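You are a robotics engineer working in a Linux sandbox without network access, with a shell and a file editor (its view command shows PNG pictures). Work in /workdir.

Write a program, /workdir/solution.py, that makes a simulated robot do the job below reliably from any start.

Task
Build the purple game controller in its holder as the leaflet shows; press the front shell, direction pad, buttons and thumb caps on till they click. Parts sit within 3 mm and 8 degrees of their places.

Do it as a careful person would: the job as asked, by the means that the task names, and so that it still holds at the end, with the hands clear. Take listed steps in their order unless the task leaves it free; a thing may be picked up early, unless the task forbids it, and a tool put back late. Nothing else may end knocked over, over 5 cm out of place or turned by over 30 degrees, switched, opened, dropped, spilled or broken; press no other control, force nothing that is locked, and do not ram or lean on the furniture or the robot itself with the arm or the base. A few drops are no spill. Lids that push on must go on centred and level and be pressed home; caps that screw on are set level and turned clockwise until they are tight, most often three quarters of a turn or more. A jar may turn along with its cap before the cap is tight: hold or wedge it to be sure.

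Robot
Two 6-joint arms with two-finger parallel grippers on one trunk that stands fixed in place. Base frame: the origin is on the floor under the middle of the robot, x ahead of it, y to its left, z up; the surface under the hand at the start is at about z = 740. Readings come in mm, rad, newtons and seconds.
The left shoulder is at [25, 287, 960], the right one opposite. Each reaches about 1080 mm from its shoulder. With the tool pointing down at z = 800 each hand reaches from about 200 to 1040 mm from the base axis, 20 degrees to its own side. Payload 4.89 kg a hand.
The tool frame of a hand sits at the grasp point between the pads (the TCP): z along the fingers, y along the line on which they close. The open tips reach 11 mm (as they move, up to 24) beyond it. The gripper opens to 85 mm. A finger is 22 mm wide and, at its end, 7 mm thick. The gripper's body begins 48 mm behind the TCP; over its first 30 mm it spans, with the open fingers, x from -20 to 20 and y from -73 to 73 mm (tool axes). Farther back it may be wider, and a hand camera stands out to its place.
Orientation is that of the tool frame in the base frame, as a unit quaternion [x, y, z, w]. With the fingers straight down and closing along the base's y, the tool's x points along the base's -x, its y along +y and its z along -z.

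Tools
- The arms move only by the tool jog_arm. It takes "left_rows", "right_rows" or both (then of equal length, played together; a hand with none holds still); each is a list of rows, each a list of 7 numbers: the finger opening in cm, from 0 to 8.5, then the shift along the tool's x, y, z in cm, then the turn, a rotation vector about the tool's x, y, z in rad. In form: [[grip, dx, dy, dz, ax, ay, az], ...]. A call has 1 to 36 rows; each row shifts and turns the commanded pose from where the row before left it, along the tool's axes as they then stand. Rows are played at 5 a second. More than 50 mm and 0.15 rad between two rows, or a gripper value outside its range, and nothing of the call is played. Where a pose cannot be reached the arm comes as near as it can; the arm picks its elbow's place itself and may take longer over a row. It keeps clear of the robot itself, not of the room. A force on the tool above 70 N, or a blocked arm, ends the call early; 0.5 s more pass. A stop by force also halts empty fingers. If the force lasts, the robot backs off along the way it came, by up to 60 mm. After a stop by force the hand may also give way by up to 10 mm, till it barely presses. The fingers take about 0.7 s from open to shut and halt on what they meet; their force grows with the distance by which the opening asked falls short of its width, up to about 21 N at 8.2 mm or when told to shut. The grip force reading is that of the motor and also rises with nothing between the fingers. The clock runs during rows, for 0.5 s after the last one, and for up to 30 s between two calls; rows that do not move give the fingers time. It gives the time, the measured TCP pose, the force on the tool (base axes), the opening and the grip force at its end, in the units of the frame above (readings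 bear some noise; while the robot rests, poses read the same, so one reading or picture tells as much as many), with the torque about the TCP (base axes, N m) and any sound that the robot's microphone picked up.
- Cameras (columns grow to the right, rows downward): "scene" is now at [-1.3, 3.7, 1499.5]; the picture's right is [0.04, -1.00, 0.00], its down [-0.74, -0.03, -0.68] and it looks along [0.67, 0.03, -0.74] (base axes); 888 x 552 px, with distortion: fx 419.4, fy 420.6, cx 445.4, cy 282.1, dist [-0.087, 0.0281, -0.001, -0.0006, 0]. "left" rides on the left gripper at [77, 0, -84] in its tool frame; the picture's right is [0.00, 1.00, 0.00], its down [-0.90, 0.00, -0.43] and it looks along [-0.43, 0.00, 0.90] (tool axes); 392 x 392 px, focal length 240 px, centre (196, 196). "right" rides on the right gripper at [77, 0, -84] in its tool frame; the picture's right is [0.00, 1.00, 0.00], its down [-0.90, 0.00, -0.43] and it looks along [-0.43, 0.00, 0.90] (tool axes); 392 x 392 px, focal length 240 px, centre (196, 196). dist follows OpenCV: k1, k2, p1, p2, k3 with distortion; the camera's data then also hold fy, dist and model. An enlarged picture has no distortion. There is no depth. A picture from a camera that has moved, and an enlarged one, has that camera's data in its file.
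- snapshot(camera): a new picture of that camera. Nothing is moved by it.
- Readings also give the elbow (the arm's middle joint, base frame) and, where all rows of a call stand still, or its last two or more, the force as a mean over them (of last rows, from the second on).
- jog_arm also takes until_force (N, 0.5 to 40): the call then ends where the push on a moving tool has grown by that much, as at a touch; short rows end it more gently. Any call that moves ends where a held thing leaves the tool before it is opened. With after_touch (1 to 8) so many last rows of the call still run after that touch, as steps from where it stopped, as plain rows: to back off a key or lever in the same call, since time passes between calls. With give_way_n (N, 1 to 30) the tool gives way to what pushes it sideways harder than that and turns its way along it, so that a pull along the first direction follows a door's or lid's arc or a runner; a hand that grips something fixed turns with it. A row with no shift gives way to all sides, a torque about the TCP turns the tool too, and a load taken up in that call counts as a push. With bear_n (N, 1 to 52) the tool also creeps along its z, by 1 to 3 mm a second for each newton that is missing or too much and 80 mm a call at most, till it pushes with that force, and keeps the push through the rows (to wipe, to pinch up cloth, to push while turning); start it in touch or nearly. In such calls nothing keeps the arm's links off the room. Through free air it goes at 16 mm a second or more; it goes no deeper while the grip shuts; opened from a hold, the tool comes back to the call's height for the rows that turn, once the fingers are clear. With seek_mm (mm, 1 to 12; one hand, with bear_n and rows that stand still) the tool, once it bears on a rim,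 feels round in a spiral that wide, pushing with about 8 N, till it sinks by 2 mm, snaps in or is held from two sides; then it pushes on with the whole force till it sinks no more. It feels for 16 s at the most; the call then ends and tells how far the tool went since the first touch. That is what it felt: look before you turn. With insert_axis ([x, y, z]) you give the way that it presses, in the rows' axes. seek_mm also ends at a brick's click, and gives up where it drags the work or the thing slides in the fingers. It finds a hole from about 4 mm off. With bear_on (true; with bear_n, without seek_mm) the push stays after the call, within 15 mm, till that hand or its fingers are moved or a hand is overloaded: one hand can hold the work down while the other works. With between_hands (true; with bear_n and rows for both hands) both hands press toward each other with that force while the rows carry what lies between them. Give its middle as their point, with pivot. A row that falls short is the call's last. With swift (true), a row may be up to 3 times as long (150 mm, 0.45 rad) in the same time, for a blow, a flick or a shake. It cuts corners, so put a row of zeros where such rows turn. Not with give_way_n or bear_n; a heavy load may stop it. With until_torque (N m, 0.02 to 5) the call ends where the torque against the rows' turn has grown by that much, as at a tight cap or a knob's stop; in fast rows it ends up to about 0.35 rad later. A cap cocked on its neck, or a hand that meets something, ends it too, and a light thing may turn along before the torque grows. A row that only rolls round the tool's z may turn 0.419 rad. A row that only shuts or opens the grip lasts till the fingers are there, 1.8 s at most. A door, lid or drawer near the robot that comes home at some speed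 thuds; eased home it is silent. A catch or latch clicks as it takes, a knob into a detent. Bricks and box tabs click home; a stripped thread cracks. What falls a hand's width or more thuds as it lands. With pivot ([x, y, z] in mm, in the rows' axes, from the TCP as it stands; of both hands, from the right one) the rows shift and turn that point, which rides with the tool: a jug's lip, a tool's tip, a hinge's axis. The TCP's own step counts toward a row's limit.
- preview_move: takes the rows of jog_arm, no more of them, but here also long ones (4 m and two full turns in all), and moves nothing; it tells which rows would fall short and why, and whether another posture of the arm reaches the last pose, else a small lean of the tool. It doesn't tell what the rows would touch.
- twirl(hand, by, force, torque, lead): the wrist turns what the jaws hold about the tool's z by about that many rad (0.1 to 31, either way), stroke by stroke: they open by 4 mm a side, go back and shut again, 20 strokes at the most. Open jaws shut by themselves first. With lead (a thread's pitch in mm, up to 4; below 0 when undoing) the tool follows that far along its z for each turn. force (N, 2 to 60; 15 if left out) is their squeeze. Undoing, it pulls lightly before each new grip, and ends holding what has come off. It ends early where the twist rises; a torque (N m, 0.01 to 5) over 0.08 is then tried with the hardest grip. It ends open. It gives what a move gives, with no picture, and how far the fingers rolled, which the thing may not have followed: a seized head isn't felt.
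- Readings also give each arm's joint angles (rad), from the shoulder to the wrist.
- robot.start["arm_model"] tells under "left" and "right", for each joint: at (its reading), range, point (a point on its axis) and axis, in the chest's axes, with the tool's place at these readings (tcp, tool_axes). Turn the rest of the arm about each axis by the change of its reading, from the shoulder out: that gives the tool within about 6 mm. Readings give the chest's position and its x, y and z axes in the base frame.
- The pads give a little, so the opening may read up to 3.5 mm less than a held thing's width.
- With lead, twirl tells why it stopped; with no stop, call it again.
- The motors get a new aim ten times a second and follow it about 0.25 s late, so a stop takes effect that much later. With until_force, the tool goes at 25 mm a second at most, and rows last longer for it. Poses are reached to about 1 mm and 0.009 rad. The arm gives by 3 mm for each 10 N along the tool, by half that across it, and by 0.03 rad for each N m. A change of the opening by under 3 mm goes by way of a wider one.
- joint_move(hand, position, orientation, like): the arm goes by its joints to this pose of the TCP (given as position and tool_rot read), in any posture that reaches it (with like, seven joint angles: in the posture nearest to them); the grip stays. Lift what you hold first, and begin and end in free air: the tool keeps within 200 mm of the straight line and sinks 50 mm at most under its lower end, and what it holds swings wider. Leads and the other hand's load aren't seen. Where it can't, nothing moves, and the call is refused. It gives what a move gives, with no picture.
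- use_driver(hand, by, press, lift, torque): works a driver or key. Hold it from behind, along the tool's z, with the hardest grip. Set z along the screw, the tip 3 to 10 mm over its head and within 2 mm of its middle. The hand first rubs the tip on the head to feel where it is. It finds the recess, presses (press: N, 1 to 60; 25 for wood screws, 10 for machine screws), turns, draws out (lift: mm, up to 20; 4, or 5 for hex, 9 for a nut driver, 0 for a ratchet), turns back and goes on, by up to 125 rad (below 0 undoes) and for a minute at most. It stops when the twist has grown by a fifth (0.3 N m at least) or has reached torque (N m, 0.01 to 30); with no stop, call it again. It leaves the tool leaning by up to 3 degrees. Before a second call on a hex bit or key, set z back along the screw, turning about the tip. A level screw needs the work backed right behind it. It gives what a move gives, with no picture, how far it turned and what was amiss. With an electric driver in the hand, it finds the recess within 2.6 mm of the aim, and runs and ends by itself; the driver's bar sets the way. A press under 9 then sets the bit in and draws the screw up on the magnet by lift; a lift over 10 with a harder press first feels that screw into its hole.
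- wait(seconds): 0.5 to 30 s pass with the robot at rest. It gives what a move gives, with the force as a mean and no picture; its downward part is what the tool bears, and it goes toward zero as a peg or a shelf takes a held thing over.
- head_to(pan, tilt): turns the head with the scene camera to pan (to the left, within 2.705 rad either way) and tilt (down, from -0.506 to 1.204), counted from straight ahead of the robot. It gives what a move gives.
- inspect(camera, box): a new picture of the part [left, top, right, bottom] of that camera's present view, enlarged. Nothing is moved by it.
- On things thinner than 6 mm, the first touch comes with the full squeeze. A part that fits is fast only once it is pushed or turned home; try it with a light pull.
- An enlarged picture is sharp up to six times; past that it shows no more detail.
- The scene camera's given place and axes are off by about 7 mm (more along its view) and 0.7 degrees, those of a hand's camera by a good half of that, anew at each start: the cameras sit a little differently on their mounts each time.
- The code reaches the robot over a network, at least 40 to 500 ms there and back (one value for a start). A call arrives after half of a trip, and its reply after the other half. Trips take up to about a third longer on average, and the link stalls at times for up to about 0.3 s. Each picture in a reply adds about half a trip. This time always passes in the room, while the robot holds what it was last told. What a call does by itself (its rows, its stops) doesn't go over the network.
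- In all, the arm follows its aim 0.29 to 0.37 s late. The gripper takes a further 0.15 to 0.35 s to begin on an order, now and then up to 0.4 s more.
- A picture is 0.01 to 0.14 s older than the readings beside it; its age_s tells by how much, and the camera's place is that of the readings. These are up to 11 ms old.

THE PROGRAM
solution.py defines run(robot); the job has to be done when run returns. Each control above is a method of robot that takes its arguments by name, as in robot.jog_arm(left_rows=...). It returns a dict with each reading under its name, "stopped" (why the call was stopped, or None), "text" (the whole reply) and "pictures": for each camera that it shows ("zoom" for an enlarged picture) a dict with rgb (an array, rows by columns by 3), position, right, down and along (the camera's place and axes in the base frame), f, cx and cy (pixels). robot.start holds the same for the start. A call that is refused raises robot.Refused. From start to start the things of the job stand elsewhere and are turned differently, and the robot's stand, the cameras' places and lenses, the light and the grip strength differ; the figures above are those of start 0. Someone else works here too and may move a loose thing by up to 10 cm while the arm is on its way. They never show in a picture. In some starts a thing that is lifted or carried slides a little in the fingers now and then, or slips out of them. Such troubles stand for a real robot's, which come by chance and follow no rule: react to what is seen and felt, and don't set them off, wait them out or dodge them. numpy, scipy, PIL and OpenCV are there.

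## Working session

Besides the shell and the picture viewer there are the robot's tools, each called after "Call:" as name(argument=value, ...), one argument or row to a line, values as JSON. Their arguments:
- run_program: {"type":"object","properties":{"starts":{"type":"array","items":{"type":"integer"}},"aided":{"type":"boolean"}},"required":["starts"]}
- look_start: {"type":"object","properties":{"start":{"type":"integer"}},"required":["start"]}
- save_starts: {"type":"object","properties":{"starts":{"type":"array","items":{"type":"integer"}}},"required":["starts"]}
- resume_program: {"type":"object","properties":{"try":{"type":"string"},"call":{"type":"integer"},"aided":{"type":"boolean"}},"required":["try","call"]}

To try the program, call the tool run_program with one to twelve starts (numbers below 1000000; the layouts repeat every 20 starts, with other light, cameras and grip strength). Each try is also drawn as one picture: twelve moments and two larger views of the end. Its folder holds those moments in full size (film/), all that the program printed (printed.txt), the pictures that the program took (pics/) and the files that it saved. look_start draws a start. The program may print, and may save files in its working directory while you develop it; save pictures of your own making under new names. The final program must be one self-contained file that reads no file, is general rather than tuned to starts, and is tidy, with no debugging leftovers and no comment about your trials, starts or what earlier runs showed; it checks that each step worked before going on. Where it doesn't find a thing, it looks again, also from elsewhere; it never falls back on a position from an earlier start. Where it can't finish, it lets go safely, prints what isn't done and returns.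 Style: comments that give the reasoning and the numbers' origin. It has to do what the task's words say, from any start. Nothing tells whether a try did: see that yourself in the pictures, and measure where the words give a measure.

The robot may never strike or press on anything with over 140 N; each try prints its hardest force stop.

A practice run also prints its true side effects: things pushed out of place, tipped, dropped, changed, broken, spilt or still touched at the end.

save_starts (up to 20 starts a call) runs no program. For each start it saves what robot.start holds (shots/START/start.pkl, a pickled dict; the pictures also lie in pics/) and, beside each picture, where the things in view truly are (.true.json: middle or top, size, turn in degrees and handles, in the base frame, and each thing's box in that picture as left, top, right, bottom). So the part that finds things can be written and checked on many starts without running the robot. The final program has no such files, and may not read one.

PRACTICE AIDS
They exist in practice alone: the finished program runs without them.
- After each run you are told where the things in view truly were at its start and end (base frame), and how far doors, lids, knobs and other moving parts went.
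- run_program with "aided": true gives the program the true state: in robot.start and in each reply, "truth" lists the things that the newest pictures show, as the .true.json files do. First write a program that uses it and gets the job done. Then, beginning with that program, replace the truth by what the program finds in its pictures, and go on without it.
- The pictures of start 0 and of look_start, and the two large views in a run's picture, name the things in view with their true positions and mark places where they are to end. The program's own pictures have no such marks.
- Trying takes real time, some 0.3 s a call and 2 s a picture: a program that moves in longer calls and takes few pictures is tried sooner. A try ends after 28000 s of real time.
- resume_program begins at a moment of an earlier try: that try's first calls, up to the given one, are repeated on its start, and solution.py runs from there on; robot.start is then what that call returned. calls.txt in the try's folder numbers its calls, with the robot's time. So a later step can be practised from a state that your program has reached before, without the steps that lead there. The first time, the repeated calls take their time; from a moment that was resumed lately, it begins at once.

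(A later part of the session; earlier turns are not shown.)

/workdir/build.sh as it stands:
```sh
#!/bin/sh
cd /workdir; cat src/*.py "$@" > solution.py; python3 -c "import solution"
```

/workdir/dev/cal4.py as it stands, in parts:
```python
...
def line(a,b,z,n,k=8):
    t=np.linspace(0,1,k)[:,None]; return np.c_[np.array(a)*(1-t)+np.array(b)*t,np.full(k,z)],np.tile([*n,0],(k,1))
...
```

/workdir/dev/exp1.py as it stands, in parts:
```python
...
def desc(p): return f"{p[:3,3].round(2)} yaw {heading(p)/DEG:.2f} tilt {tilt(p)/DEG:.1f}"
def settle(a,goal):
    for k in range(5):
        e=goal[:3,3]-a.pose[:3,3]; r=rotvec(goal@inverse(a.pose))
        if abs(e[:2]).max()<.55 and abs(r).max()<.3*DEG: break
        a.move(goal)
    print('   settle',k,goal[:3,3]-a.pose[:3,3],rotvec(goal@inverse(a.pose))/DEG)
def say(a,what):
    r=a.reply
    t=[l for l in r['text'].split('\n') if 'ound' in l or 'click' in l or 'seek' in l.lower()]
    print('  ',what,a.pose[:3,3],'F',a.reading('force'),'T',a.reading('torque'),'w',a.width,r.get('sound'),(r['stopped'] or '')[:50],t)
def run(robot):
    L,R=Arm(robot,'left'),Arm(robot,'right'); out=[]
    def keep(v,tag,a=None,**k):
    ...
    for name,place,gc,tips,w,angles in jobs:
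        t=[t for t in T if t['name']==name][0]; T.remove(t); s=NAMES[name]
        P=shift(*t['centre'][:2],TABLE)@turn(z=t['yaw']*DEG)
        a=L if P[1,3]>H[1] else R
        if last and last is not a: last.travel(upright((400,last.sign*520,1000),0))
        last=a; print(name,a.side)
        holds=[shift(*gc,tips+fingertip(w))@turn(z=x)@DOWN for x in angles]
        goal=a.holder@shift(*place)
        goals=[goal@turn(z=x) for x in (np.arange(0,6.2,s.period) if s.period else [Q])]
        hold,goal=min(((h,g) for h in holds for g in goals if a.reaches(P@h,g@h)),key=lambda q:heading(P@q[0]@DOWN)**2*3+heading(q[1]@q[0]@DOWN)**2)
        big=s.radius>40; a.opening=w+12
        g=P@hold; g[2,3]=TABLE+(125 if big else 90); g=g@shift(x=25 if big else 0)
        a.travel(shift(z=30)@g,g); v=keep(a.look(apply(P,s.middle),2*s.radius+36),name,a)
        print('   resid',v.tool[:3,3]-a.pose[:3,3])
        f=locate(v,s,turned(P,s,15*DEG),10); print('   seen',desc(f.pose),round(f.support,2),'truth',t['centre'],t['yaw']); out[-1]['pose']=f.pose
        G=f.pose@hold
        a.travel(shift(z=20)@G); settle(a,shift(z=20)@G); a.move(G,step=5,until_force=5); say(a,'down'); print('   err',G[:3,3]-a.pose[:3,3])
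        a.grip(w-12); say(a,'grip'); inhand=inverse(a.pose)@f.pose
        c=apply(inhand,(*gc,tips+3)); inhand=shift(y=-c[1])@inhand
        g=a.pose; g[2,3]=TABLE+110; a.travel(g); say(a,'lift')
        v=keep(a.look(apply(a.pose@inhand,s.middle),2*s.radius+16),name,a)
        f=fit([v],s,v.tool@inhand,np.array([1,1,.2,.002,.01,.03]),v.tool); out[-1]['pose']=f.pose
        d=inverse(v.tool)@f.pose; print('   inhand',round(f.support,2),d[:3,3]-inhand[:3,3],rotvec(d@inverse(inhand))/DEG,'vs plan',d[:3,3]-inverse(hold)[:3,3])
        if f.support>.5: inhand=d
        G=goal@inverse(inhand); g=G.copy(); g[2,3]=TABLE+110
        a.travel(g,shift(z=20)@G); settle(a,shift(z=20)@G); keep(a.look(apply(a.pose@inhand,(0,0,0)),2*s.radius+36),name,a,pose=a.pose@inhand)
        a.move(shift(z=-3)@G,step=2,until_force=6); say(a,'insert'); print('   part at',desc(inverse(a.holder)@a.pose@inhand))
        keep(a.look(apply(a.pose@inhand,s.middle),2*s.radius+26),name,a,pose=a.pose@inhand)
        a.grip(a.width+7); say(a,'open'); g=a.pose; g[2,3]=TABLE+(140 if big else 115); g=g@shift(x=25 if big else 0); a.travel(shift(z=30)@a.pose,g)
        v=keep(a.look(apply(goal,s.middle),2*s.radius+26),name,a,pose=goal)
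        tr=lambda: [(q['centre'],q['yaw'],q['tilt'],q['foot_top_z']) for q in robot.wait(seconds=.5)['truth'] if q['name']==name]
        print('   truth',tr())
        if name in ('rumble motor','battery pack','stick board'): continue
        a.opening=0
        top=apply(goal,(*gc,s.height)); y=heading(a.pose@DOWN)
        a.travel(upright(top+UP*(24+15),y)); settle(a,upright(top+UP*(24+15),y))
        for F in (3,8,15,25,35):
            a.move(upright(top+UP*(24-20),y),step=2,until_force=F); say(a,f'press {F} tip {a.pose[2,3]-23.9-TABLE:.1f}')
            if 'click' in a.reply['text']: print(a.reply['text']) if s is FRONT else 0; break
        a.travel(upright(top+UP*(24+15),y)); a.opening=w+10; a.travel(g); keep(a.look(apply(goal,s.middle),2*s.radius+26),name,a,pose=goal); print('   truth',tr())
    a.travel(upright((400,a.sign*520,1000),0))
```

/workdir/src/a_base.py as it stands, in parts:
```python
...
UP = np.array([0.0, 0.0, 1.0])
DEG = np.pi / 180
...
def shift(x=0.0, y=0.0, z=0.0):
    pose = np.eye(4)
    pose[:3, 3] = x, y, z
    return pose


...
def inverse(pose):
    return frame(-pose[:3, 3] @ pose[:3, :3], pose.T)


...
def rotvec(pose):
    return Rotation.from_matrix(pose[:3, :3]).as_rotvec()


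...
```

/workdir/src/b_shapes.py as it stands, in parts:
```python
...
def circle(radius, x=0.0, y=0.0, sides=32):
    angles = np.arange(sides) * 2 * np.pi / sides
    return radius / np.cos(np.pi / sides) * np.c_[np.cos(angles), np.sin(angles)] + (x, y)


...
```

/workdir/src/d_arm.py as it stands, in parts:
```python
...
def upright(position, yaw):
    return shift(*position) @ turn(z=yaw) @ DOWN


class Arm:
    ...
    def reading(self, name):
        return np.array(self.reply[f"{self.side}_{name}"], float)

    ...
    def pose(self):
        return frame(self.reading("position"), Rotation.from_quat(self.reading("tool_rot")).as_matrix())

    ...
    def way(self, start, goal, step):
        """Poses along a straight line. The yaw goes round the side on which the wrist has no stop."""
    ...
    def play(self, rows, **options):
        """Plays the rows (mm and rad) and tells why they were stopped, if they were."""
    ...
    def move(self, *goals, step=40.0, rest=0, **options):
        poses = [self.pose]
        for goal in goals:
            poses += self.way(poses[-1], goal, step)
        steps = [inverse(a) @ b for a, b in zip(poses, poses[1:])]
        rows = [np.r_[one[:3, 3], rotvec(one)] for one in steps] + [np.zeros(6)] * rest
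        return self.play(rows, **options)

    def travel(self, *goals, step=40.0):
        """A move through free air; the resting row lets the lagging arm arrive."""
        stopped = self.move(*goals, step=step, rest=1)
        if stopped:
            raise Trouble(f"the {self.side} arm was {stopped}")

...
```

```bash
cd /workdir && head -120 runs/009_start0/printed.txt | sed 's/stopped in row/stop/; s/ T \[[^]]*\]//; s/None  \[\]//; s/(.* hand): the force on the t.*//' | cut -c1-170
```

```text
left [796.   -49.56 740.3 ] yaw -90.04 tilt 0.0 0.8727272727272727
right [796.14 -50.21 740.38] yaw -90.11 tilt 0.0 0.88040308881689
rumble motor left
   resid [0.   0.01 0.17]
   seen [761.88 183.5  740.  ] yaw 171.23 tilt 0.0 0.83 truth [762.0, 183.0, 752.0] 173.0
   settle 4 [ 0.88  0.6  -0.89] [-0.   -0.    0.18]
   down [762.4 183.5 777.5] F [ 0.2 -0.3  0. ] w 33.2 
   err [-0.52  0.   -0.09]
   grip [762.4 183.5 777.6] F [0.3 0.1 0.4] w 21.6 
   lift [762.6 184.2 846.4] F [-1.1 -0.8  0.6] w 21.6 
   inhand 0.87 [-0.17  0.1  -0.04] [-0.01 -0.15 -0.51] vs plan [0.34 0.1  0.14]
   settle 2 [-0.55 -0.12  0.1 ] [ 0.12 -0.07 -0.08]
   insert [767.8  15.8 790. ] F [ 1.  -0.4  1. ] w 21.6 None stop 12 
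   part at [-64.84 -28.4   12.11] yaw 0.08 tilt 0.0
   open [767.8  16.8 790.1] F [-0.3  0.3 -0.2] w 28.4 
   truth [([767.0, 16.0, 762.0], -91.0, 0, [750.0, 775.0]), ([906.0, 193.0, 752.0], 151.0, 0, [740.0, 765.0])]
rumble motor left
   resid [-0.06  0.3  -0.01]
   seen [906.22 192.76 740.  ] yaw 143.51 tilt 0.0 0.78 truth [906.0, 193.0, 752.0] 151.0
   settle 1 [-0.48 -0.44 -0.39] [-0.22  0.07  0.13]
   down [905.9 192.9 777.9] F [ 0.2 -1.  -0.1] w 33.6 
   err [ 0.32 -0.14 -0.49]
   grip [905.9 192.9 778.2] F [-0.8 -0.3 -0.5] w 21.9 
   lift [906.8 191.3 850.9] F [ 0.5 -0.4 -0.1] w 21.9 
   inhand 0.78 [-0.2   0.07 -0.03] [-0.01 -0.14  0.28] vs plan [-0.6   0.21  0.76]
   settle 0 [-0.26 -0.31  1.15] [ 0.06  0.23 -0.21]
   insert [ 766.5 -114.9  790.1] F [0.1 0.  0.6] w 21.9 None stop 11 
   part at [ 64.93 -29.29  11.66] yaw 0.21 tilt 0.0
   open [ 766.5 -114.9  790.2] F [ 0.1 -0.4 -0.2] w 28.5 
   truth [([767.0, 15.0, 762.0], -91.0, 0, [750.0, 775.0]), ([767.0, -115.0, 762.0], -84.0, 0, [750.0, 775.0])]
battery pack left
   resid [ 0.58 -0.11 -0.04]
   seen [573.26 214.12 740.  ] yaw -30.28 tilt 0.0 0.51 truth [573.0, 214.0, 744.0] -30.0
   settle 2 [-0.24 -0.28 -0.  ] [-0.17  0.3  -0.03]
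   down [574.6 214.5 766.6] F [ 0.3 -0.6  0.7] w 56.5 
   err [-1.34 -0.38 -0.4 ]
   grip [574.5 214.5 766.6] F [ 0.7 -0.1  0.5] w 43.8 
   lift [574.8 212.8 848.6] F [ 0.3  0.  -0.1] w 43.8 
   inhand 0.77 [0.24 0.44 0.13] [-0.    0.74  0.04] vs plan [0.97 0.46 0.54]
   settle 4 [-0.05  0.22  0.94] [ 0.36 -0.02 -0.09]
   insert [814.4 -49.7 778.9] F [-0.1 -0.2 -0.2] w 43.8 None stop 12 
   part at [-0.23 17.54 11.86] yaw -0.36 tilt 0.0
   open [814.5 -49.7 779.4] F [ 0.4 -0.5  0.2] w 51.3 
   truth [([814.0, -50.0, 752.0], -90.0, 0, [748.0, 757.0])]
stick board right
   resid [ 0.28 -0.44  0.01]
   seen [ 628.43 -240.38  740.  ] yaw -165.95 tilt 0.0 0.98 truth [628.0, -241.0, 750.0] -166.0
   settle 4 [-0.23 -1.02  0.3 ] [ 0.52 -0.26 -0.17]
   down [ 624.9 -228.8  764.5] F [-0.1 -0.4  0.7] w 71.8 
   err [ 0.77 -0.52  0.5 ]
   grip [ 624.9 -228.8  764.8] F [-0.1 -0.1 -0.8] w 59.6 
   lift [ 622.6 -229.9  848.9] F [ 0.   0.3 -0.3] w 59.6 
   inhand 0.91 [-0.2   0.09  0.04] [-0.    0.14 -0.07] vs plan [-1.09  0.13 -0.26]
   settle 1 [-0.08 -0.36 -0.11] [ 0.12 -0.09  0.11]
   insert [802.2 -49.6 783.9] F [-0.8 -0.5  0.5] w 59.6 None stop 12 
   part at [-0.74 18.34 18.69] yaw -0.11 tilt 0.0
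   open [801.8 -50.4 783.6] F [-0.2  0.5 -0.4] w 66.9 
   truth [([814.0, -50.0, 769.0], -90.0, 0, [759.0, 779.0])]
purple front shell right
   resid [ 0.38 -0.34 -0.06]
   seen [ 826.97 -258.38  740.  ] yaw -94.28 tilt 0.0 0.99 truth [827.0, -258.0, 748.0] -94.0
   settle 2 [-0.18  0.38  0.65] [-0.08  0.08  0.02]
   down [ 846.3 -261.2  772.1] F [-1.5  0.6  2.3] w 70.1 None stop 4 
   err [-1.38  1.48 -9.65]
   grip [ 847.5 -260.9  776.8] F [ 2.2 -0.5  9.1] w 47.3 
   lift [ 846.2 -261.2  845.8] F [ 0.  -0.1  0. ] w 46.1 
   inhand 0.02 [0.43 0.03 0.02] [-0.    0.11  0.28] vs plan [-0.63  0.1  14.1 ]
   settle 3 [-0.42 -0.44 -0.27] [-0.11 -0.13  0.03]
   insert [813.5 -52.9 798.1] F [-1.2  0.7  0.8] w 46.1 
   part at [ 1.58 -0.36 21.01] yaw -0.03 tilt 0.2
   open [813.5 -53.  797.9] F [-0.5  0.6 -0.3] w 52.8 
   truth [([898.0, -304.0, 748.0], -92.0, 0, [740.0, 756.0])]
   settle 3 [-0.03  0.04  0.57] [-0.16  0.16  0.08]
   press 3 tip 22.9 [815.3 -50.7 786.8] F [ 0.  -0.3  0.2] w 0.0 None stop 18 
   press 8 tip 22.5 [814.5 -50.5 786.4] F [1.7 0.5 6.5] w 0.0 
   press 15 tip 22.4 [814.5 -50.7 786.3] F [ 1.1 -0.6 14.5] w 0.0 
   press 25 tip 22.3 [814.5 -50.5 786.2] F [-0.8 -1.1 20.7] w 0.0 
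   press 35 tip 22.2 [814.5 -50.4 786.1] F [-3.  -3.8 26.4] w 0.0 
   truth [([898.0, -304.0, 748.0], -92.0, 0, [740.0, 756.0])]
direction pad left
   resid [-0.14  0.03  0.07]
   seen [634.9   57.44 740.  ] yaw 98.07 tilt 0.0 0.83 truth [635.0, 57.0, 747.0] 98.0
   settle 1 [-0.3   0.14  0.03] [-0.01  0.11 -0.19]
   down [634.4  56.8 769.7] F [-0.7  0.4  0.2] w 40.3 
   err [0.5  0.64 1.83]
   grip [634.4  56.7 769.7] F [-0.5 -0.2 -0.2] w 28.2 
   lift [634.7  56.  852.1] F [-1.1  0.7 -0.6] w 28.2 
   inhand 0.83 [0.08 0.09 0.05] [-0.   -0.04  0.08] vs plan [-0.52  0.09 -1.78]
   settle 4 [ 0.55 -0.39 -0.43] [ 0.37  0.17 -0.13]
   insert [819.3  -1.4 795.3] F [ 0.2 -0.6  2.1] w 28.2 
   part at [-48.33  23.84  25.24] yaw -179.87 tilt 0.0
   open [818.3  -1.2 794.4] F [-0.3  1.5  2.2] w 34.8 
   truth [([818.0, -2.0, 771.0], 90.0, 6, [762.0, 779.0])]
   settle 4 [ 0.04  0.5  -0.18] [-0.11  0.11 -0.  ]
   press 3 tip 38.4 [820.8  -0.2 802.3] F [-0.1  0.2  1.9] w 0.0 None stop 13 
   press 8 tip 38.4 [820.9  -0.  802.3] F [-0.4 -0.5  0.9] w 0.0 None stop 5 
   press 15 tip 38.4 [820.6  -0.6 802.3] F [0.6 0.  1.9] w 0.0 None stop 7 
   press 25 tip 38.3 [820.5  -0.4 802.2] F [ 1.5 -0.3  1.4] w 0.0 None stop 8 
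   press 35 tip 38.0 [820.2  -0.2 801.9] F [-5.3  0.9 28.2] w 0.0 
   truth [([816.0, -1.0, 771.0], 90.0, 6, [762.0, 779.0])]
white face button left
   resid [ 0.18  0.15 -0.14]
   seen [673.99   1.71 740.  ] yaw 159.99 tilt 0.0 1.0 truth [674.0, 1.0, 747.0] 160.0
   settle 3 [-0.51  0.01 -0.31] [ 0.25 -0.06 -0.08]
   down [673.9   2.3 771.8] F [ 0.8 -0.6  0.1] w 24.1 
   err [ 0.09 -0.59  0.89]
   grip [673.9   2.3 771.8] F [-0.2 -0.1  0.2] w 11.9 
   lift [674.4   3.  849.6] F [ 0.3  0.2 -0.4] w 11.9 
   inhand 0.92 [0.36 0.21 0.03] [-0.   -0.04 -0.  ] vs plan [ 0.49  0.16 -0.86]
   settle 0 [-0.08  0.32 -1.18] [-0.01 -0.08 -0.  ]
   insert [825.1 -50.4 796.6] F [ 0.2 -0.4 -0.1] w 11.9 
   part at [ 0.61 29.64 24.49] yaw 90.11 tilt 0.0
   open [825.  -50.4 796.6] F [-0.4  0.3  0.5] w 18.9 
   truth [([825.0, -50.0, 770.0], -1.0, 0, [763.0, 777.0])]
   settle 4 [0.51 0.4  0.09] [-0.02 -0.26  0.  ]
   press 3 tip 36.3 [824.7 -50.7 800.2] F [-0.3 -1.4  0.7] w 0.0 None stop 13 
   press 8 tip 36.2 [824.5 -50.6 800.1] F [-0.3  0.7  1.6] w 0.0 None stop 5 
   press 15 tip 36.4 [826.5 -51.  800.3] F [ 1.2 -0.3  1.5] w 0.0 None stop 6 
   press 25 tip 36.2 [825.3 -50.5 800.1] F [-4.3  2.2 25.3] w 0.0 
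   press 35 tip 36.0 [825.6 -50.5 799.9] F [-9.6  1.4 48. ] w 0.0 
```

View /workdir/runs/009_start0/film.png

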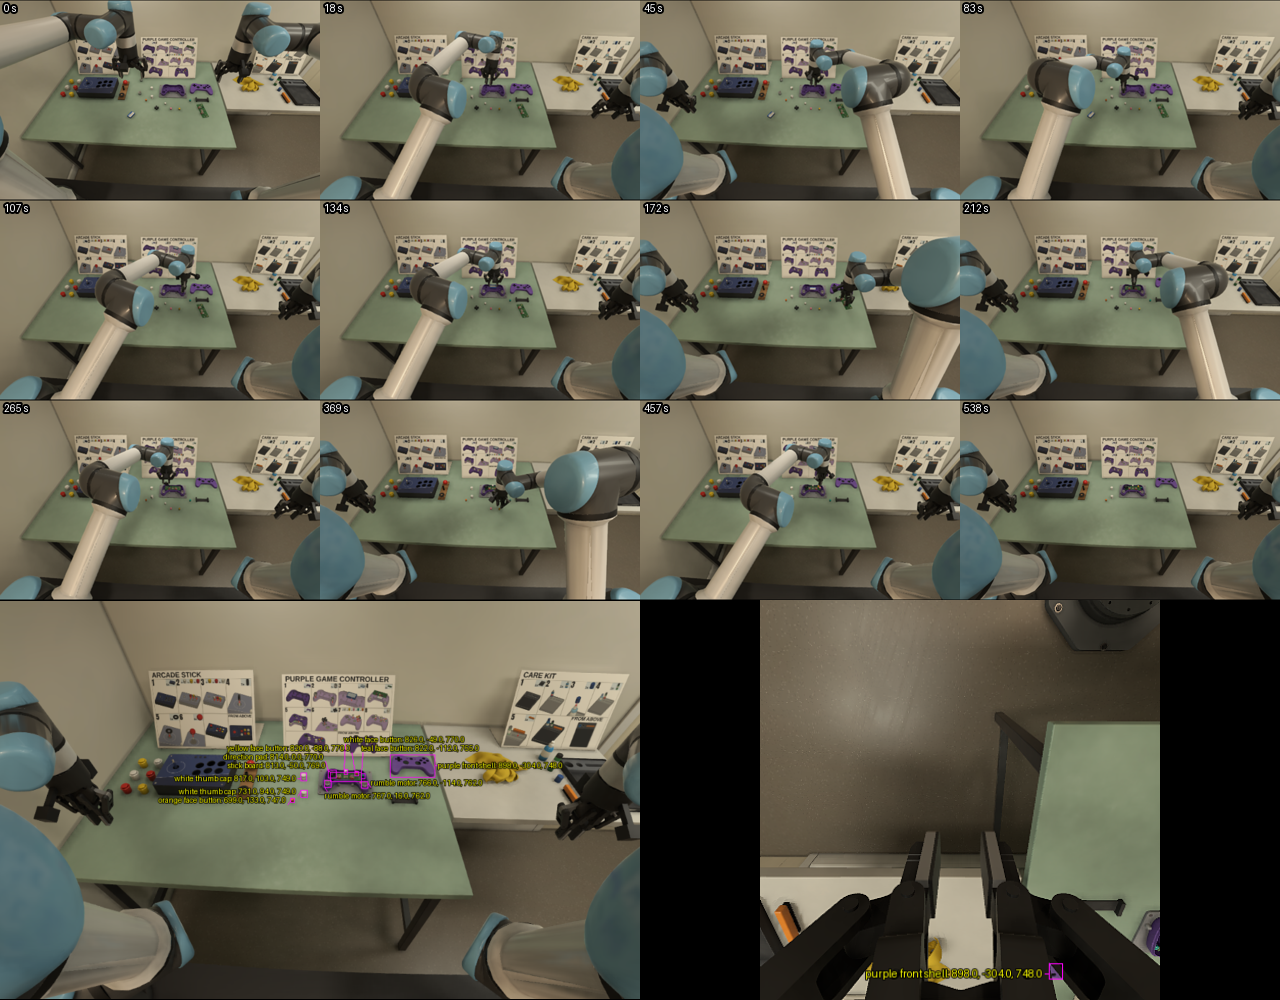

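```bash
cd /workdir
cat > dev/exp2.py <<'E'
np.set_printoptions(suppress=True,precision=2,linewidth=170)
def run(robot):
    a=Arm(robot,'right'); C=[a.pose]; a.opening=20
    def go(g,step=40,rest=0,**k):
        ps=[C[0]]+a.way(C[0],g,step); st=[inverse(p)@q for p,q in zip(ps,ps[1:])]
        a.play([np.r_[s[:3,3],rotvec(s)] for s in st]+[np.zeros(6)]*rest,**k); C[0]=g
    def e(): return f"{a.pose[:3,3]-C[0][:3,3]}"
    def rep(tag):
        s=e()
        for k in range(2): a.reply=robot.wait(seconds=.5); s+=' '+e()
        print(tag,s,rotvec(a.pose@inverse(C[0]))/DEG)
    print(a.pose[:3,3])
    for P,y in (((800,-100,850),0.),((650.3,-250.3,850.3),1.0)):
        go(upright(P,y)); rep('long')
        for dz,st in ((-40,40),(-20,5),(20,40),(-20,2),(60,40),(-60,10),(60,10)):
            go(shift(z=dz)@C[0],st); rep(f'z {dz} {st}')
        for k in range(6):
            go(shift(.25,.25,0)@C[0]); print('xy',C[0][:3,3],a.pose[:3,3])
        for k in range(5):
            g=upright(np.array(P)+np.array([.25,.25,.25])*k+(0,0,10*(k%2)),y+k*.1*DEG)
            try:
                a.reply=robot.joint_move(hand='right',position=list(g[:3,3]),orientation=list(Rotation.from_matrix(g[:3,:3]).as_quat()),like=list(a.reading('joint angles'))); C[0]=g; rep(f'jm {a.reply["clock"]} {g[:3,3]}')
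            except robot.Refused as x: print(x); break
        go(shift(z=-20)@C[0],5); rep('after')
E
./build.sh dev/exp2.py
```

```text
(no output)
```

Call:
run_program(
  starts=[0],
  aided=true,
)

```text
start 0: the program ran to its end; ended at 139 s after 96 calls; force stops 0; side effects: none; picture: runs/010_start0/film.png
truly, at the start (base frame, mm): rumble motor middle [762.0, 183.0, 752.0], turned 173.0 degrees; rumble motor middle [906.0, 193.0, 752.0], turned 151.0 degrees; battery pack middle [573.0, 214.0, 744.0], turned -30.0 degrees; stick board middle [628.0, -241.0, 750.0], turned -166.0 degrees; purple front shell middle [827.0, -258.0, 748.0], turned -94.0 degrees; white thumb cap middle [731.0, 94.0, 749.0], turned -82.0 degrees; white thumb cap middle [817.0, 103.0, 749.0], turned -64.0 degrees; direction pad middle [635.0, 57.0, 747.0], turned 98.0 degrees; orange face button middle [699.0, 133.0, 747.0], turned -79.0 degrees; teal face button middle [708.0, -167.0, 747.0], turned -102.0 degrees; pink face button middle [631.0, -36.0, 747.0], turned -49.0 degrees; yellow face button middle [631.0, -90.0, 747.0], turned -89.0 degrees; white face button middle [674.0, 1.0, 747.0], turned 160.0 degrees; board rest middle [719.0, -250.0, 747.0], turned -90.0 degrees; dust washer middle [731.0, 305.0, 761.0], turned -90.0 degrees; shaft cover middle [795.0, 305.0, 764.0], turned -90.0 degrees
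truly, at the end (base frame, mm): rumble motor middle [762.0, 183.0, 752.0], turned 173.0 degrees; rumble motor middle [906.0, 193.0, 752.0], turned 151.0 degrees; battery pack middle [573.0, 214.0, 744.0], turned -30.0 degrees; stick board middle [628.0, -241.0, 750.0], turned -166.0 degrees; purple front shell middle [827.0, -258.0, 748.0], turned -94.0 degrees; white thumb cap middle [731.0, 94.0, 749.0], turned -82.0 degrees; white thumb cap middle [817.0, 103.0, 749.0], turned -64.0 degrees; direction pad middle [635.0, 57.0, 747.0], turned 98.0 degrees; orange face button middle [699.0, 133.0, 747.0], turned -79.0 degrees; teal face button middle [708.0, -167.0, 747.0], turned -102.0 degrees; pink face button middle [631.0, -36.0, 747.0], turned -49.0 degrees; yellow face button middle [631.0, -90.0, 747.0], turned -89.0 degrees; white face button middle [674.0, 1.0, 747.0], turned 160.0 degrees; board rest middle [719.0, -250.0, 747.0], turned -90.0 degrees; purple back shell middle [798.0, -50.0, 755.0], turned -90.0 degrees; dust washer middle [731.0, 305.0, 761.0], turned -90.0 degrees
.1  1.4] [-0.11  0.11  0.  ]
z 60 10 [ 0.6 -1.6  0.1] [ 0.6 -1.6  0. ] [ 0.6 -1.6  0. ] [-0.11  0.11  0.  ]
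xy [800.25 -99.75 850.  ] [ 800.8 -100.3  850.3]
xy [800.5 -99.5 850. ] [801.4 -99.6 850. ]
xy [800.75 -99.25 850.  ] [801.4 -99.8 850.2]
xy [801. -99. 850.] [801.4 -99.7 850.1]
xy [801.25 -98.75 850.  ] [801.3 -99.  850.5]
xy [801.5 -98.5 850. ] [801.4 -99.3 850.7]
jm 46.2 [ 800. -100.  850.] [ 0.4 -0.4  0.2] [ 0.4 -0.4  0.3] [ 0.4 -0.4  0.3] [-0.11  0.11  0.  ]
jm 50.2 [800.25 -99.75 860.25] [0.05 0.25 0.05] [0.05 0.05 0.05] [0.05 0.05 0.05] [-0.11  0.11 -0.1 ]
jm 54.3 [800.5 -99.5 850.5] [-0.1 -0.2  0.6] [-0.2 -0.2  0.6] [-0.2 -0.2  0.6] [-0.11  0.11 -0.2 ]
jm 58.1 [800.75 -99.25 860.75] [-0.45 -0.15 -0.05] [-0.35 -0.25 -0.05] [-0.35 -0.25 -0.05] [-0.    0.11  0.16]
jm 62.1 [801. -99. 851.] [-0.1 -0.2  0.4] [-0.2 -0.1  0.4] [-0.2 -0.1  0.4] [-0.    0.11  0.06]
after [-0.3  0.  -0.7] [-0.3  0.  -0.5] [-0.3  0.  -0.5] [-0.    0.11  0.06]
long [-0.8 -0.4 -2.2] [-0.6 -0.1 -1.8] [-0.6 -0.1 -1.8] [-0.26 -0.01 -0.07]
z -40 40 [ 1.2 -1.  -1.1] [ 1.  -1.  -1.2] [ 1.  -1.  -1.2] [-0.26 -0.01 -0.07]
z -20 5 [ 0.5  0.  -0.8] [ 0.5 -0.1 -0.8] [ 0.5 -0.1 -0.8] [-0.26 -0.01 -0.07]
z 20 40 [-1.  -0.2  0.5] [-1.  -0.2  0.5] [-1.  -0.2  0.5] [-0.26 -0.01 -0.07]
z -20 2 [0.6 0.  1.2] [0.5 0.  1.2] [0.5 0.1 1.2] [-0.26 -0.01 -0.07]
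z 60 40 [-1.   0.9 -0.3] [-1.   0.9 -0.3] [-1.   0.9 -0.2] [-0.26 -0.01 -0.07]
z -60 10 [-0.9  0.   0. ] [-0.9  0.   0. ] [-0.9  0.   0. ] [-0.26 -0.01 -0.07]
z 60 10 [ 0.2 -0.9  0.7] [ 0.1 -1.   0.8] [ 0.2 -1.   0.8] [-0.26 -0.01 -0.07]
xy [ 650.55 -250.05  850.3 ] [ 651.5 -250.2  850.2]
xy [ 650.8 -249.8  850.3] [ 651.3 -249.2  851. ]
xy [ 651.05 -249.55  850.3 ] [ 650.3 -249.4  851.1]
xy [ 651.3 -249.3  850.3] [ 651.  -249.7  850.4]
xy [ 651.55 -249.05  850.3 ] [ 652.  -249.   850.3]
xy [ 651.8 -248.8  850.3] [ 650.9 -248.2  850.4]
jm 116.2 [ 650.3 -250.3  850.3] [-0.4 -0.1  0.1] [-0.3  0.   0. ] [-0.3  0.   0. ] [-0.26 -0.01 -0.07]
jm 120.0 [ 650.55 -250.05  860.55] [-0.55 -0.25  0.05] [-0.55 -0.25 -0.15] [-0.55 -0.25 -0.15] [-0.26 -0.01 -0.17]
jm 123.9 [ 650.8 -249.8  850.8] [-0.2 -0.3  0. ] [-0.2 -0.3  0.2] [-0.2 -0.3  0.2] [-0.26 -0.01 -0.27]
jm 127.7 [ 651.05 -249.55  861.05] [-0.25 -0.05 -0.15] [-0.35 -0.05 -0.35] [-0.35 -0.05 -0.35] [-0.26 -0.01  0.15]
jm 131.6 [ 651.3 -249.3  851.3] [ 0.  -0.3  0. ] [-0.1 -0.3  0.1] [-0.1 -0.3  0.1] [-0.26 -0.01  0.05]
after [ 1.   0.  -0.4] [ 1.   0.  -0.4] [ 1.   0.  -0.4] [-0.26 -0.01  0.05]
```

```bash
cd /workdir && cat runs/010_start0/printed.txt
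```

```text
[ 531.1 -278.4 1075.3]
long [-1.5 -0.3  1.4] [-1.1 -0.8  1.5] [-1.1 -0.8  1.5] [-0.11  0.11  0.  ]
z -40 40 [-1.9 -0.1 -0.4] [-1.8  0.  -0.4] [-1.7 -0.1 -0.4] [-0.11  0.11  0.  ]
z -20 5 [ 0.  -0.1 -0.1] [ 0.  -0.1 -0.1] [ 0.  -0.1 -0.1] [-0.11  0.11  0.  ]
z 20 40 [ 0.4 -0.7 -0.5] [ 0.4 -0.7 -0.4] [ 0.4 -0.7 -0.4] [-0.11  0.11  0.  ]
z -20 2 [ 0.1 -0.4 -0.1] [ 0.1 -0.4 -0.1] [ 0.1 -0.4 -0.1] [-0.11  0.11  0.  ]
z 60 40 [ 0.4 -0.3  1. ] [ 0.4 -0.2  0.9] [ 0.4 -0.2  0.9] [-0.11  0.11  0.  ]
z -60 10 [-0.1  0.   1.1] [-0.1 -0.1  1.4] [-0.1 -0.1  1.4] [-0.11  0.11  0.  ]
z 60 10 [ 0.6 -1.6  0.1] [ 0.6 -1.6  0. ] [ 0.6 -1.6  0. ] [-0.11  0.11  0.  ]
xy [800.25 -99.75 850.  ] [ 800.8 -100.3  850.3]
xy [800.5 -99.5 850. ] [801.4 -99.6 850. ]
xy [800.75 -99.25 850.  ] [801.4 -99.8 850.2]
xy [801. -99. 850.] [801.4 -99.7 850.1]
xy [801.25 -98.75 850.  ] [801.3 -99.  850.5]
xy [801.5 -98.5 850. ] [801.4 -99.3 850.7]
jm 46.2 [ 800. -100.  850.] [ 0.4 -0.4  0.2] [ 0.4 -0.4  0.3] [ 0.4 -0.4  0.3] [-0.11  0.11  0.  ]
jm 50.2 [800.25 -99.75 860.25] [0.05 0.25 0.05] [0.05 0.05 0.05] [0.05 0.05 0.05] [-0.11  0.11 -0.1 ]
jm 54.3 [800.5 -99.5 850.5] [-0.1 -0.2  0.6] [-0.2 -0.2  0.6] [-0.2 -0.2  0.6] [-0.11  0.11 -0.2 ]
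jm 58.1 [800.75 -99.25 860.75] [-0.45 -0.15 -0.05] [-0.35 -0.25 -0.05] [-0.35 -0.25 -0.05] [-0.    0.11  0.16]
jm 62.1 [801. -99. 851.] [-0.1 -0.2  0.4] [-0.2 -0.1  0.4] [-0.2 -0.1  0.4] [-0.    0.11  0.06]
after [-0.3  0.  -0.7] [-0.3  0.  -0.5] [-0.3  0.  -0.5] [-0.    0.11  0.06]
long [-0.8 -0.4 -2.2] [-0.6 -0.1 -1.8] [-0.6 -0.1 -1.8] [-0.26 -0.01 -0.07]
z -40 40 [ 1.2 -1.  -1.1] [ 1.  -1.  -1.2] [ 1.  -1.  -1.2] [-0.26 -0.01 -0.07]
z -20 5 [ 0.5  0.  -0.8] [ 0.5 -0.1 -0.8] [ 0.5 -0.1 -0.8] [-0.26 -0.01 -0.07]
z 20 40 [-1.  -0.2  0.5] [-1.  -0.2  0.5] [-1.  -0.2  0.5] [-0.26 -0.01 -0.07]
z -20 2 [0.6 0.  1.2] [0.5 0.  1.2] [0.5 0.1 1.2] [-0.26 -0.01 -0.07]
z 60 40 [-1.   0.9 -0.3] [-1.   0.9 -0.3] [-1.   0.9 -0.2] [-0.26 -0.01 -0.07]
z -60 10 [-0.9  0.   0. ] [-0.9  0.   0. ] [-0.9  0.   0. ] [-0.26 -0.01 -0.07]
z 60 10 [ 0.2 -0.9  0.7] [ 0.1 -1.   0.8] [ 0.2 -1.   0.8] [-0.26 -0.01 -0.07]
xy [ 650.55 -250.05  850.3 ] [ 651.5 -250.2  850.2]
xy [ 650.8 -249.8  850.3] [ 651.3 -249.2  851. ]
xy [ 651.05 -249.55  850.3 ] [ 650.3 -249.4  851.1]
xy [ 651.3 -249.3  850.3] [ 651.  -249.7  850.4]
xy [ 651.55 -249.05  850.3 ] [ 652.  -249.   850.3]
xy [ 651.8 -248.8  850.3] [ 650.9 -248.2  850.4]
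jm 116.2 [ 650.3 -250.3  850.3] [-0.4 -0.1  0.1] [-0.3  0.   0. ] [-0.3  0.   0. ] [-0.26 -0.01 -0.07]
jm 120.0 [ 650.55 -250.05  860.55] [-0.55 -0.25  0.05] [-0.55 -0.25 -0.15] [-0.55 -0.25 -0.15] [-0.26 -0.01 -0.17]
jm 123.9 [ 650.8 -249.8  850.8] [-0.2 -0.3  0. ] [-0.2 -0.3  0.2] [-0.2 -0.3  0.2] [-0.26 -0.01 -0.27]
jm 127.7 [ 651.05 -249.55  861.05] [-0.25 -0.05 -0.15] [-0.35 -0.05 -0.35] [-0.35 -0.05 -0.35] [-0.26 -0.01  0.15]
jm 131.6 [ 651.3 -249.3  851.3] [ 0.  -0.3  0. ] [-0.1 -0.3  0.1] [-0.1 -0.3  0.1] [-0.26 -0.01  0.05]
after [ 1.   0.  -0.4] [ 1.   0.  -0.4] [ 1.   0.  -0.4] [-0.26 -0.01  0.05]
```

```bash
cd /workdir && cat > dev/exp2.py <<'E'
import pickle
np.set_printoptions(suppress=True,precision=2,linewidth=170)
def run(robot):
    a=Arm(robot,'right'); C=[a.pose]; a.opening=20; log=[]
    def rec(tag): log.append((tag,C[0][:3,3].copy(),a.pose[:3,3],rotvec(a.pose@inverse(C[0]))/DEG,a.reading('joint angles'),a.reply['clock']))
    def go(g,step=40,rest=0,tag='',**k):
        ps=[C[0]]+a.way(C[0],g,step); st=[inverse(p)@q for p,q in zip(ps,ps[1:])]
        a.play([np.r_[s[:3,3],rotvec(s)] for s in st]+[np.zeros(6)]*rest,**k); C[0]=g; rec(tag)
    def jm(g,tag='jm'):
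        a.reply=robot.joint_move(hand='right',position=list(g[:3,3]),orientation=list(Rotation.from_matrix(g[:3,:3]).as_quat()),like=list(a.reading('joint angles'))); C[0]=g; rec(tag)
    G=upright((750,-150,900),0); go(G)
    jm(G)
    for k in range(25): go(shift(z=-1)@C[0],tag='z1')
    jm(G)
    for k in range(25): go(shift(z=-1)@C[0],tag='z1 again')
    jm(G)
    for k in range(6): go(C[0],tag='zero')
    for k in range(15): go(shift(z=-.01)@C[0],tag='tiny')
    jm(G)
    for k in range(30): go(shift(x=.1)@C[0],tag='x.1')
    for k in range(8): jm(G,'uf'); go(shift(z=-10)@C[0],1,tag='uf',until_force=5)
    for k in range(8): jm(G,'bear'); go(C[0],1,rest=1,tag='bear',bear_n=5)
    for k in range(20): jm(shift(.1*k,.1*k,0)@G,'jm.1')
    for k in range(20): jm(shift(*np.random.uniform(-30,30,3))@G,'jmr')
    pickle.dump(log,open('log.pkl','wb'))
E
./build.sh dev/exp2.py
cat > tmp/plotlog.py <<'E'
import pickle,sys,numpy as np,cv2
L=pickle.load(open(sys.argv[1],'rb'))
W=7; im=np.full((750,len(L)*W+40,3),255,np.uint8); last=None
for ax in range(3):
    for g in range(-2,3): cv2.line(im,(0,125+250*ax-g*50),(im.shape[1],125+250*ax-g*50),(0,0,0) if g==0 else (220,220,220))
for i,(t,c,p,r,q,clk) in enumerate(L):
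    if t!=last: cv2.line(im,(i*W+20,0),(i*W+20,750),(200,200,255)); cv2.putText(im,t,(i*W+22,12+12*(t=='jm')),0,.4,(0,0,255)); last=t
    for ax in range(3): cv2.circle(im,(i*W+20,int(125+250*ax-np.clip(p[ax]-c[ax],-2.4,2.4)*50)),2,(255,0,0),-1)
cv2.imwrite('tmp/m.png',im)
E
```

```text
(no output)
```

Call:
run_program(
  starts=[0],
  aided=true,
)

```text
start 0: the program ran to its end; ended at 236 s after 178 calls; force stops 0; side effects: none; picture: runs/011_start0/film.png
truly, at the start (base frame, mm): rumble motor middle [762.0, 183.0, 752.0], turned 173.0 degrees; rumble motor middle [906.0, 193.0, 752.0], turned 151.0 degrees; battery pack middle [573.0, 214.0, 744.0], turned -30.0 degrees; stick board middle [628.0, -241.0, 750.0], turned -166.0 degrees; purple front shell middle [827.0, -258.0, 748.0], turned -94.0 degrees; white thumb cap middle [731.0, 94.0, 749.0], turned -82.0 degrees; white thumb cap middle [817.0, 103.0, 749.0], turned -64.0 degrees; direction pad middle [635.0, 57.0, 747.0], turned 98.0 degrees; orange face button middle [699.0, 133.0, 747.0], turned -79.0 degrees; teal face button middle [708.0, -167.0, 747.0], turned -102.0 degrees; pink face button middle [631.0, -36.0, 747.0], turned -49.0 degrees; yellow face button middle [631.0, -90.0, 747.0], turned -89.0 degrees; white face button middle [674.0, 1.0, 747.0], turned 160.0 degrees; board rest middle [719.0, -250.0, 747.0], turned -90.0 degrees; dust washer middle [731.0, 305.0, 761.0], turned -90.0 degrees; shaft cover middle [795.0, 305.0, 764.0], turned -90.0 degrees
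truly, at the end (base frame, mm): rumble motor middle [762.0, 183.0, 752.0], turned 173.0 degrees; rumble motor middle [906.0, 193.0, 752.0], turned 151.0 degrees; battery pack middle [573.0, 214.0, 744.0], turned -30.0 degrees; stick board middle [628.0, -241.0, 750.0], turned -166.0 degrees; purple front shell middle [827.0, -258.0, 748.0], turned -94.0 degrees; white thumb cap middle [731.0, 94.0, 749.0], turned -82.0 degrees; white thumb cap middle [817.0, 103.0, 749.0], turned -64.0 degrees; direction pad middle [635.0, 57.0, 747.0], turned 98.0 degrees; orange face button middle [699.0, 133.0, 747.0], turned -79.0 degrees; teal face button middle [708.0, -167.0, 747.0], turned -102.0 degrees; pink face button middle [631.0, -36.0, 747.0], turned -49.0 degrees; yellow face button middle [631.0, -90.0, 747.0], turned -89.0 degrees; white face button middle [674.0, 1.0, 747.0], turned 160.0 degrees; purple back shell middle [798.0, -50.0, 755.0], turned -90.0 degrees; board rest middle [719.0, -250.0, 747.0], turned -90.0 degrees; controller leaflet middle [1043.0, -16.0, 873.0], turned -88.0 degrees
```

```bash
cd /workdir && python3 tmp/plotlog.py runs/011_start0/log.pkl
```

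```text
(no output)
```

View /workdir/tmp/m.png

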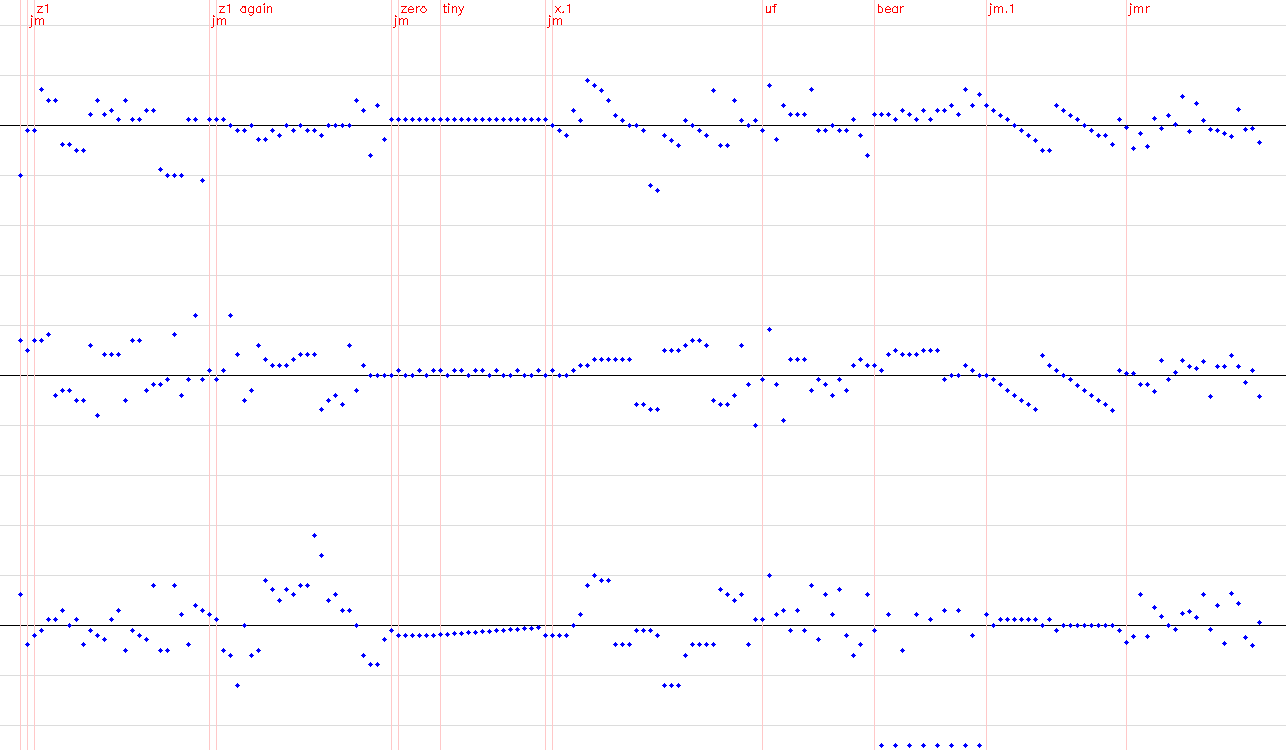

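```bash
cd /workdir
python3 - <<'E'
import pickle,numpy as np
L=pickle.load(open('runs/011_start0/log.pkl','rb'))
print([round(b[5]-a[5],1) for a,b in zip(L,L[1:]) if b[0] in('jmr','jm.1')])
print([(b[2]-b[1]).round(1)[2] for b in L if b[0]=='bear'])
E
python3 - <<'E'
s=open('/workdir/dev/exp1.py').read()
a=s.index('def settle'); b=s.index('def say')
s=s[:a]+'''def settle(a,g):
    a.reply=a.robot.joint_move(hand=a.side,position=list(g[:3,3]),orientation=list(Rotation.from_matrix(g[:3,:3]).as_quat()),like=list(a.reading('joint angles')))
    print('   settle',g[:3,3]-a.pose[:3,3],rotvec(g@inverse(a.pose))/DEG)
'''+s[b:]
a=s.index('def say'); b=s.index('def run')
s=s[:a]+'''def say(a,what):
    r=a.reply
    t=[l for l in r['text'].split('\\n') if not l.startswith(('left_','right_','clock','chest','head'))]
    print('  ',what,a.pose[:3,3],'F',a.reading('force'),'w',a.width,[k for k in r if k not in a.robot.start],t)
'''+s[b:]
s=s.replace("if s.period else [Q])","if s.period else ALL)")
s=s.replace("a.move(G,step=5,until_force=5); say(a,'down');","a.move(G,step=5,until_force=5); settle(a,G);").replace("a.travel(shift(z=20)@G); settle(a,shift(z=20)@G); a.move(G","a.travel(shift(z=20)@G); a.move(G").replace(" print('   err',G[:3,3]-a.pose[:3,3])","").replace("; say(a,'lift')","")
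s=s.replace("a.move(shift(z=-3)@G,step=2,until_force=6)","a.play([np.zeros(6)]*14,bear_n=5)")
s=s.replace("a.move(upright(top+UP*(24-20),y),step=2,until_force=F)","a.play([np.zeros(6)]*10,bear_n=F)").replace("(3,8,15,25,35)","(3,8,15,22,30,40)")
open('/workdir/dev/exp1.py','w').write(s)
E
./build.sh dev/exp1.py
```

```text
[1.2, 1.2, 1.2, 1.3, 1.2, 1.2, 1.1, 1.3, 1.2, 1.1, 1.2, 1.2, 1.2, 1.2, 1.2, 1.2, 1.2, 1.2, 1.2, 1.3, 1.2, 1.3, 1.4, 1.3, 1.2, 1.5, 1.3, 1.3, 1.3, 1.3, 1.3, 1.3, 1.4, 1.2, 1.3, 1.3, 1.3, 1.3, 1.3, 1.4]
[np.float64(-0.1), np.float64(-4.0), np.float64(0.2), np.float64(-4.2), np.float64(-0.5), np.float64(-4.1), np.float64(0.2), np.float64(-3.6), np.float64(0.1), np.float64(-4.1), np.float64(0.3), np.float64(-4.0), np.float64(0.3), np.float64(-4.1), np.float64(-0.2), np.float64(-4.2)]
```

Call:
run_program(
  starts=[20],
  aided=true,
)

```text
start 20: the program crashed; ended at 483 s after 275 calls; force stops 0; side effects: none; picture: runs/012_start20/film.png
truly, at the start (base frame, mm): rumble motor middle [762.0, 184.0, 752.0], turned 173.0 degrees; rumble motor middle [906.0, 193.0, 752.0], turned 151.0 degrees; battery pack middle [573.0, 214.0, 744.0], turned -30.0 degrees; stick board middle [628.0, -240.0, 750.0], turned -166.0 degrees; purple front shell middle [827.0, -258.0, 748.0], turned -94.0 degrees; white thumb cap middle [731.0, 95.0, 749.0], turned -82.0 degrees; white thumb cap middle [817.0, 103.0, 749.0], turned -64.0 degrees; direction pad middle [635.0, 57.0, 747.0], turned 98.0 degrees; orange face button middle [699.0, 133.0, 747.0], turned -79.0 degrees; teal face button middle [708.0, -166.0, 747.0], turned -102.0 degrees; pink face button middle [631.0, -36.0, 747.0], turned -49.0 degrees; yellow face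 button middle [631.0, -90.0, 747.0], turned -89.0 degrees; white face button middle [674.0, 1.0, 747.0], turned 160.0 degrees; dust washer middle [731.0, 305.0, 761.0], turned -90.0 degrees; shaft cover middle [795.0, 305.0, 764.0], turned -90.0 degrees; peg stand middle [795.0, 305.0, 751.0], turned -90.0 degrees
truly, at the end (base frame, mm): rumble motor middle [768.0, 16.0, 762.0], turned -91.0 degrees; rumble motor middle [767.0, -115.0, 762.0], turned -90.0 degrees; battery pack middle [815.0, -50.0, 752.0], turned -90.0 degrees; stick board middle [815.0, -50.0, 769.0], turned -91.0 degrees; purple front shell middle [797.0, -50.0, 771.0], turned -91.0 degrees; white thumb cap middle [731.0, 95.0, 749.0], turned -82.0 degrees; white thumb cap middle [817.0, 103.0, 749.0], turned -64.0 degrees; direction pad middle [821.0, -1.0, 776.0], turned 89.0 degrees; orange face button middle [699.0, 133.0, 747.0], turned -79.0 degrees; teal face button middle [819.0, -112.0, 776.0], turned -90.0 degrees; pink face button middle [807.0, -99.0, 776.0], turned -45.0 degrees; yellow face button middle [820.0, -87.0, 776.0], turned -91.0 degrees; white face button middle [826.0, -50.0, 776.0], turned 179.0 degrees
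93, -3.142]"]
   part at [61.71 24.1  34.06] yaw 0.06 tilt 0.0
   open [ 819.3 -111.1  807.4] F [-0.8  0.   0.3] w 19.4 ['left_mean force', 'right_mean force', "right joints allow a turn about the tool's z of"] ["right joints allow a turn about the tool's z of: [2.793, -3.142]"]
   truth [([820.0, -111.0, 777.0], -90.0, 0, [770.0, 784.0])]
   settle [ 0.31 -0.08 -0.46] [-0.   -0.11  0.  ]
   press 3 tip 44.6 [ 819.9 -110.8  808.5] F [ 0.3  0.4 -0.3] w 0.0 ['left_mean force', 'right_mean force', "right joints allow a turn about the tool's z of"] ["right joints allow a turn about the tool's z of: [2.793, -3.142]"]
   press 8 tip 42.7 [ 819.9 -110.5  806.6] F [-1.4 -0.7  7.5] w 0.0 ['left_mean force', 'right_mean force', "right joints allow a turn about the tool's z of", 'heard'] ["right joints allow a turn about the tool's z of: [2.793, -3.142]", 'heard: snap']
   press 15 tip 42.5 [ 820.  -110.4  806.4] F [-3.9 -0.9 15.2] w 0.0 ['left_mean force', 'right_mean force', "right joints allow a turn about the tool's z of"] ["right joints allow a turn about the tool's z of: [2.793, -3.142]"]
   press 22 tip 42.4 [ 820.2 -110.5  806.3] F [-5.2  0.2 22.1] w 0.0 ['left_mean force', 'right_mean force', "right joints allow a turn about the tool's z of"] ["right joints allow a turn about the tool's z of: [2.793, -3.142]"]
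   press 30 tip 42.3 [ 820.2 -110.4  806.2] F [-4.6 -1.3 29.7] w 0.0 ['left_mean force', 'right_mean force', "right joints allow a turn about the tool's z of"] ["right joints allow a turn about the tool's z of: [2.793, -3.142]"]
   press 40 tip 42.1 [ 820.5 -110.5  806. ] F [-7.3 -0.7 38.9] w 0.0 ['left_mean force', 'right_mean force', "right joints allow a turn about the tool's z of"] ["right joints allow a turn about the tool's z of: [2.793, -3.142]"]
   truth [([819.0, -112.0, 776.0], -90.0, 0, [769.0, 783.0])]
orange face button left
Traceback (most recent call last):
  File "solution.py", line 706, in run
    hold,goal=min(((h,g) for h in holds for g in goals if a.reaches(P@h,g@h)),key=lambda q:heading(P@q[0]@DOWN)**2*3+heading(q[1]@q[0]@DOWN)**2)
              ~~~^^^^^^^^^^^^^^^^^^^^^^^^^^^^^^^^^^^^^^^^^^^^^^^^^^^^^^^^^^^^^^^^^^^^^^^^^^^^^^^^^^^^^^^^^^^^^^^^^^^^^^^^^^^^^^^^^^^^^^^^^^^^^^^
ValueError: min() iterable argument is empty
```

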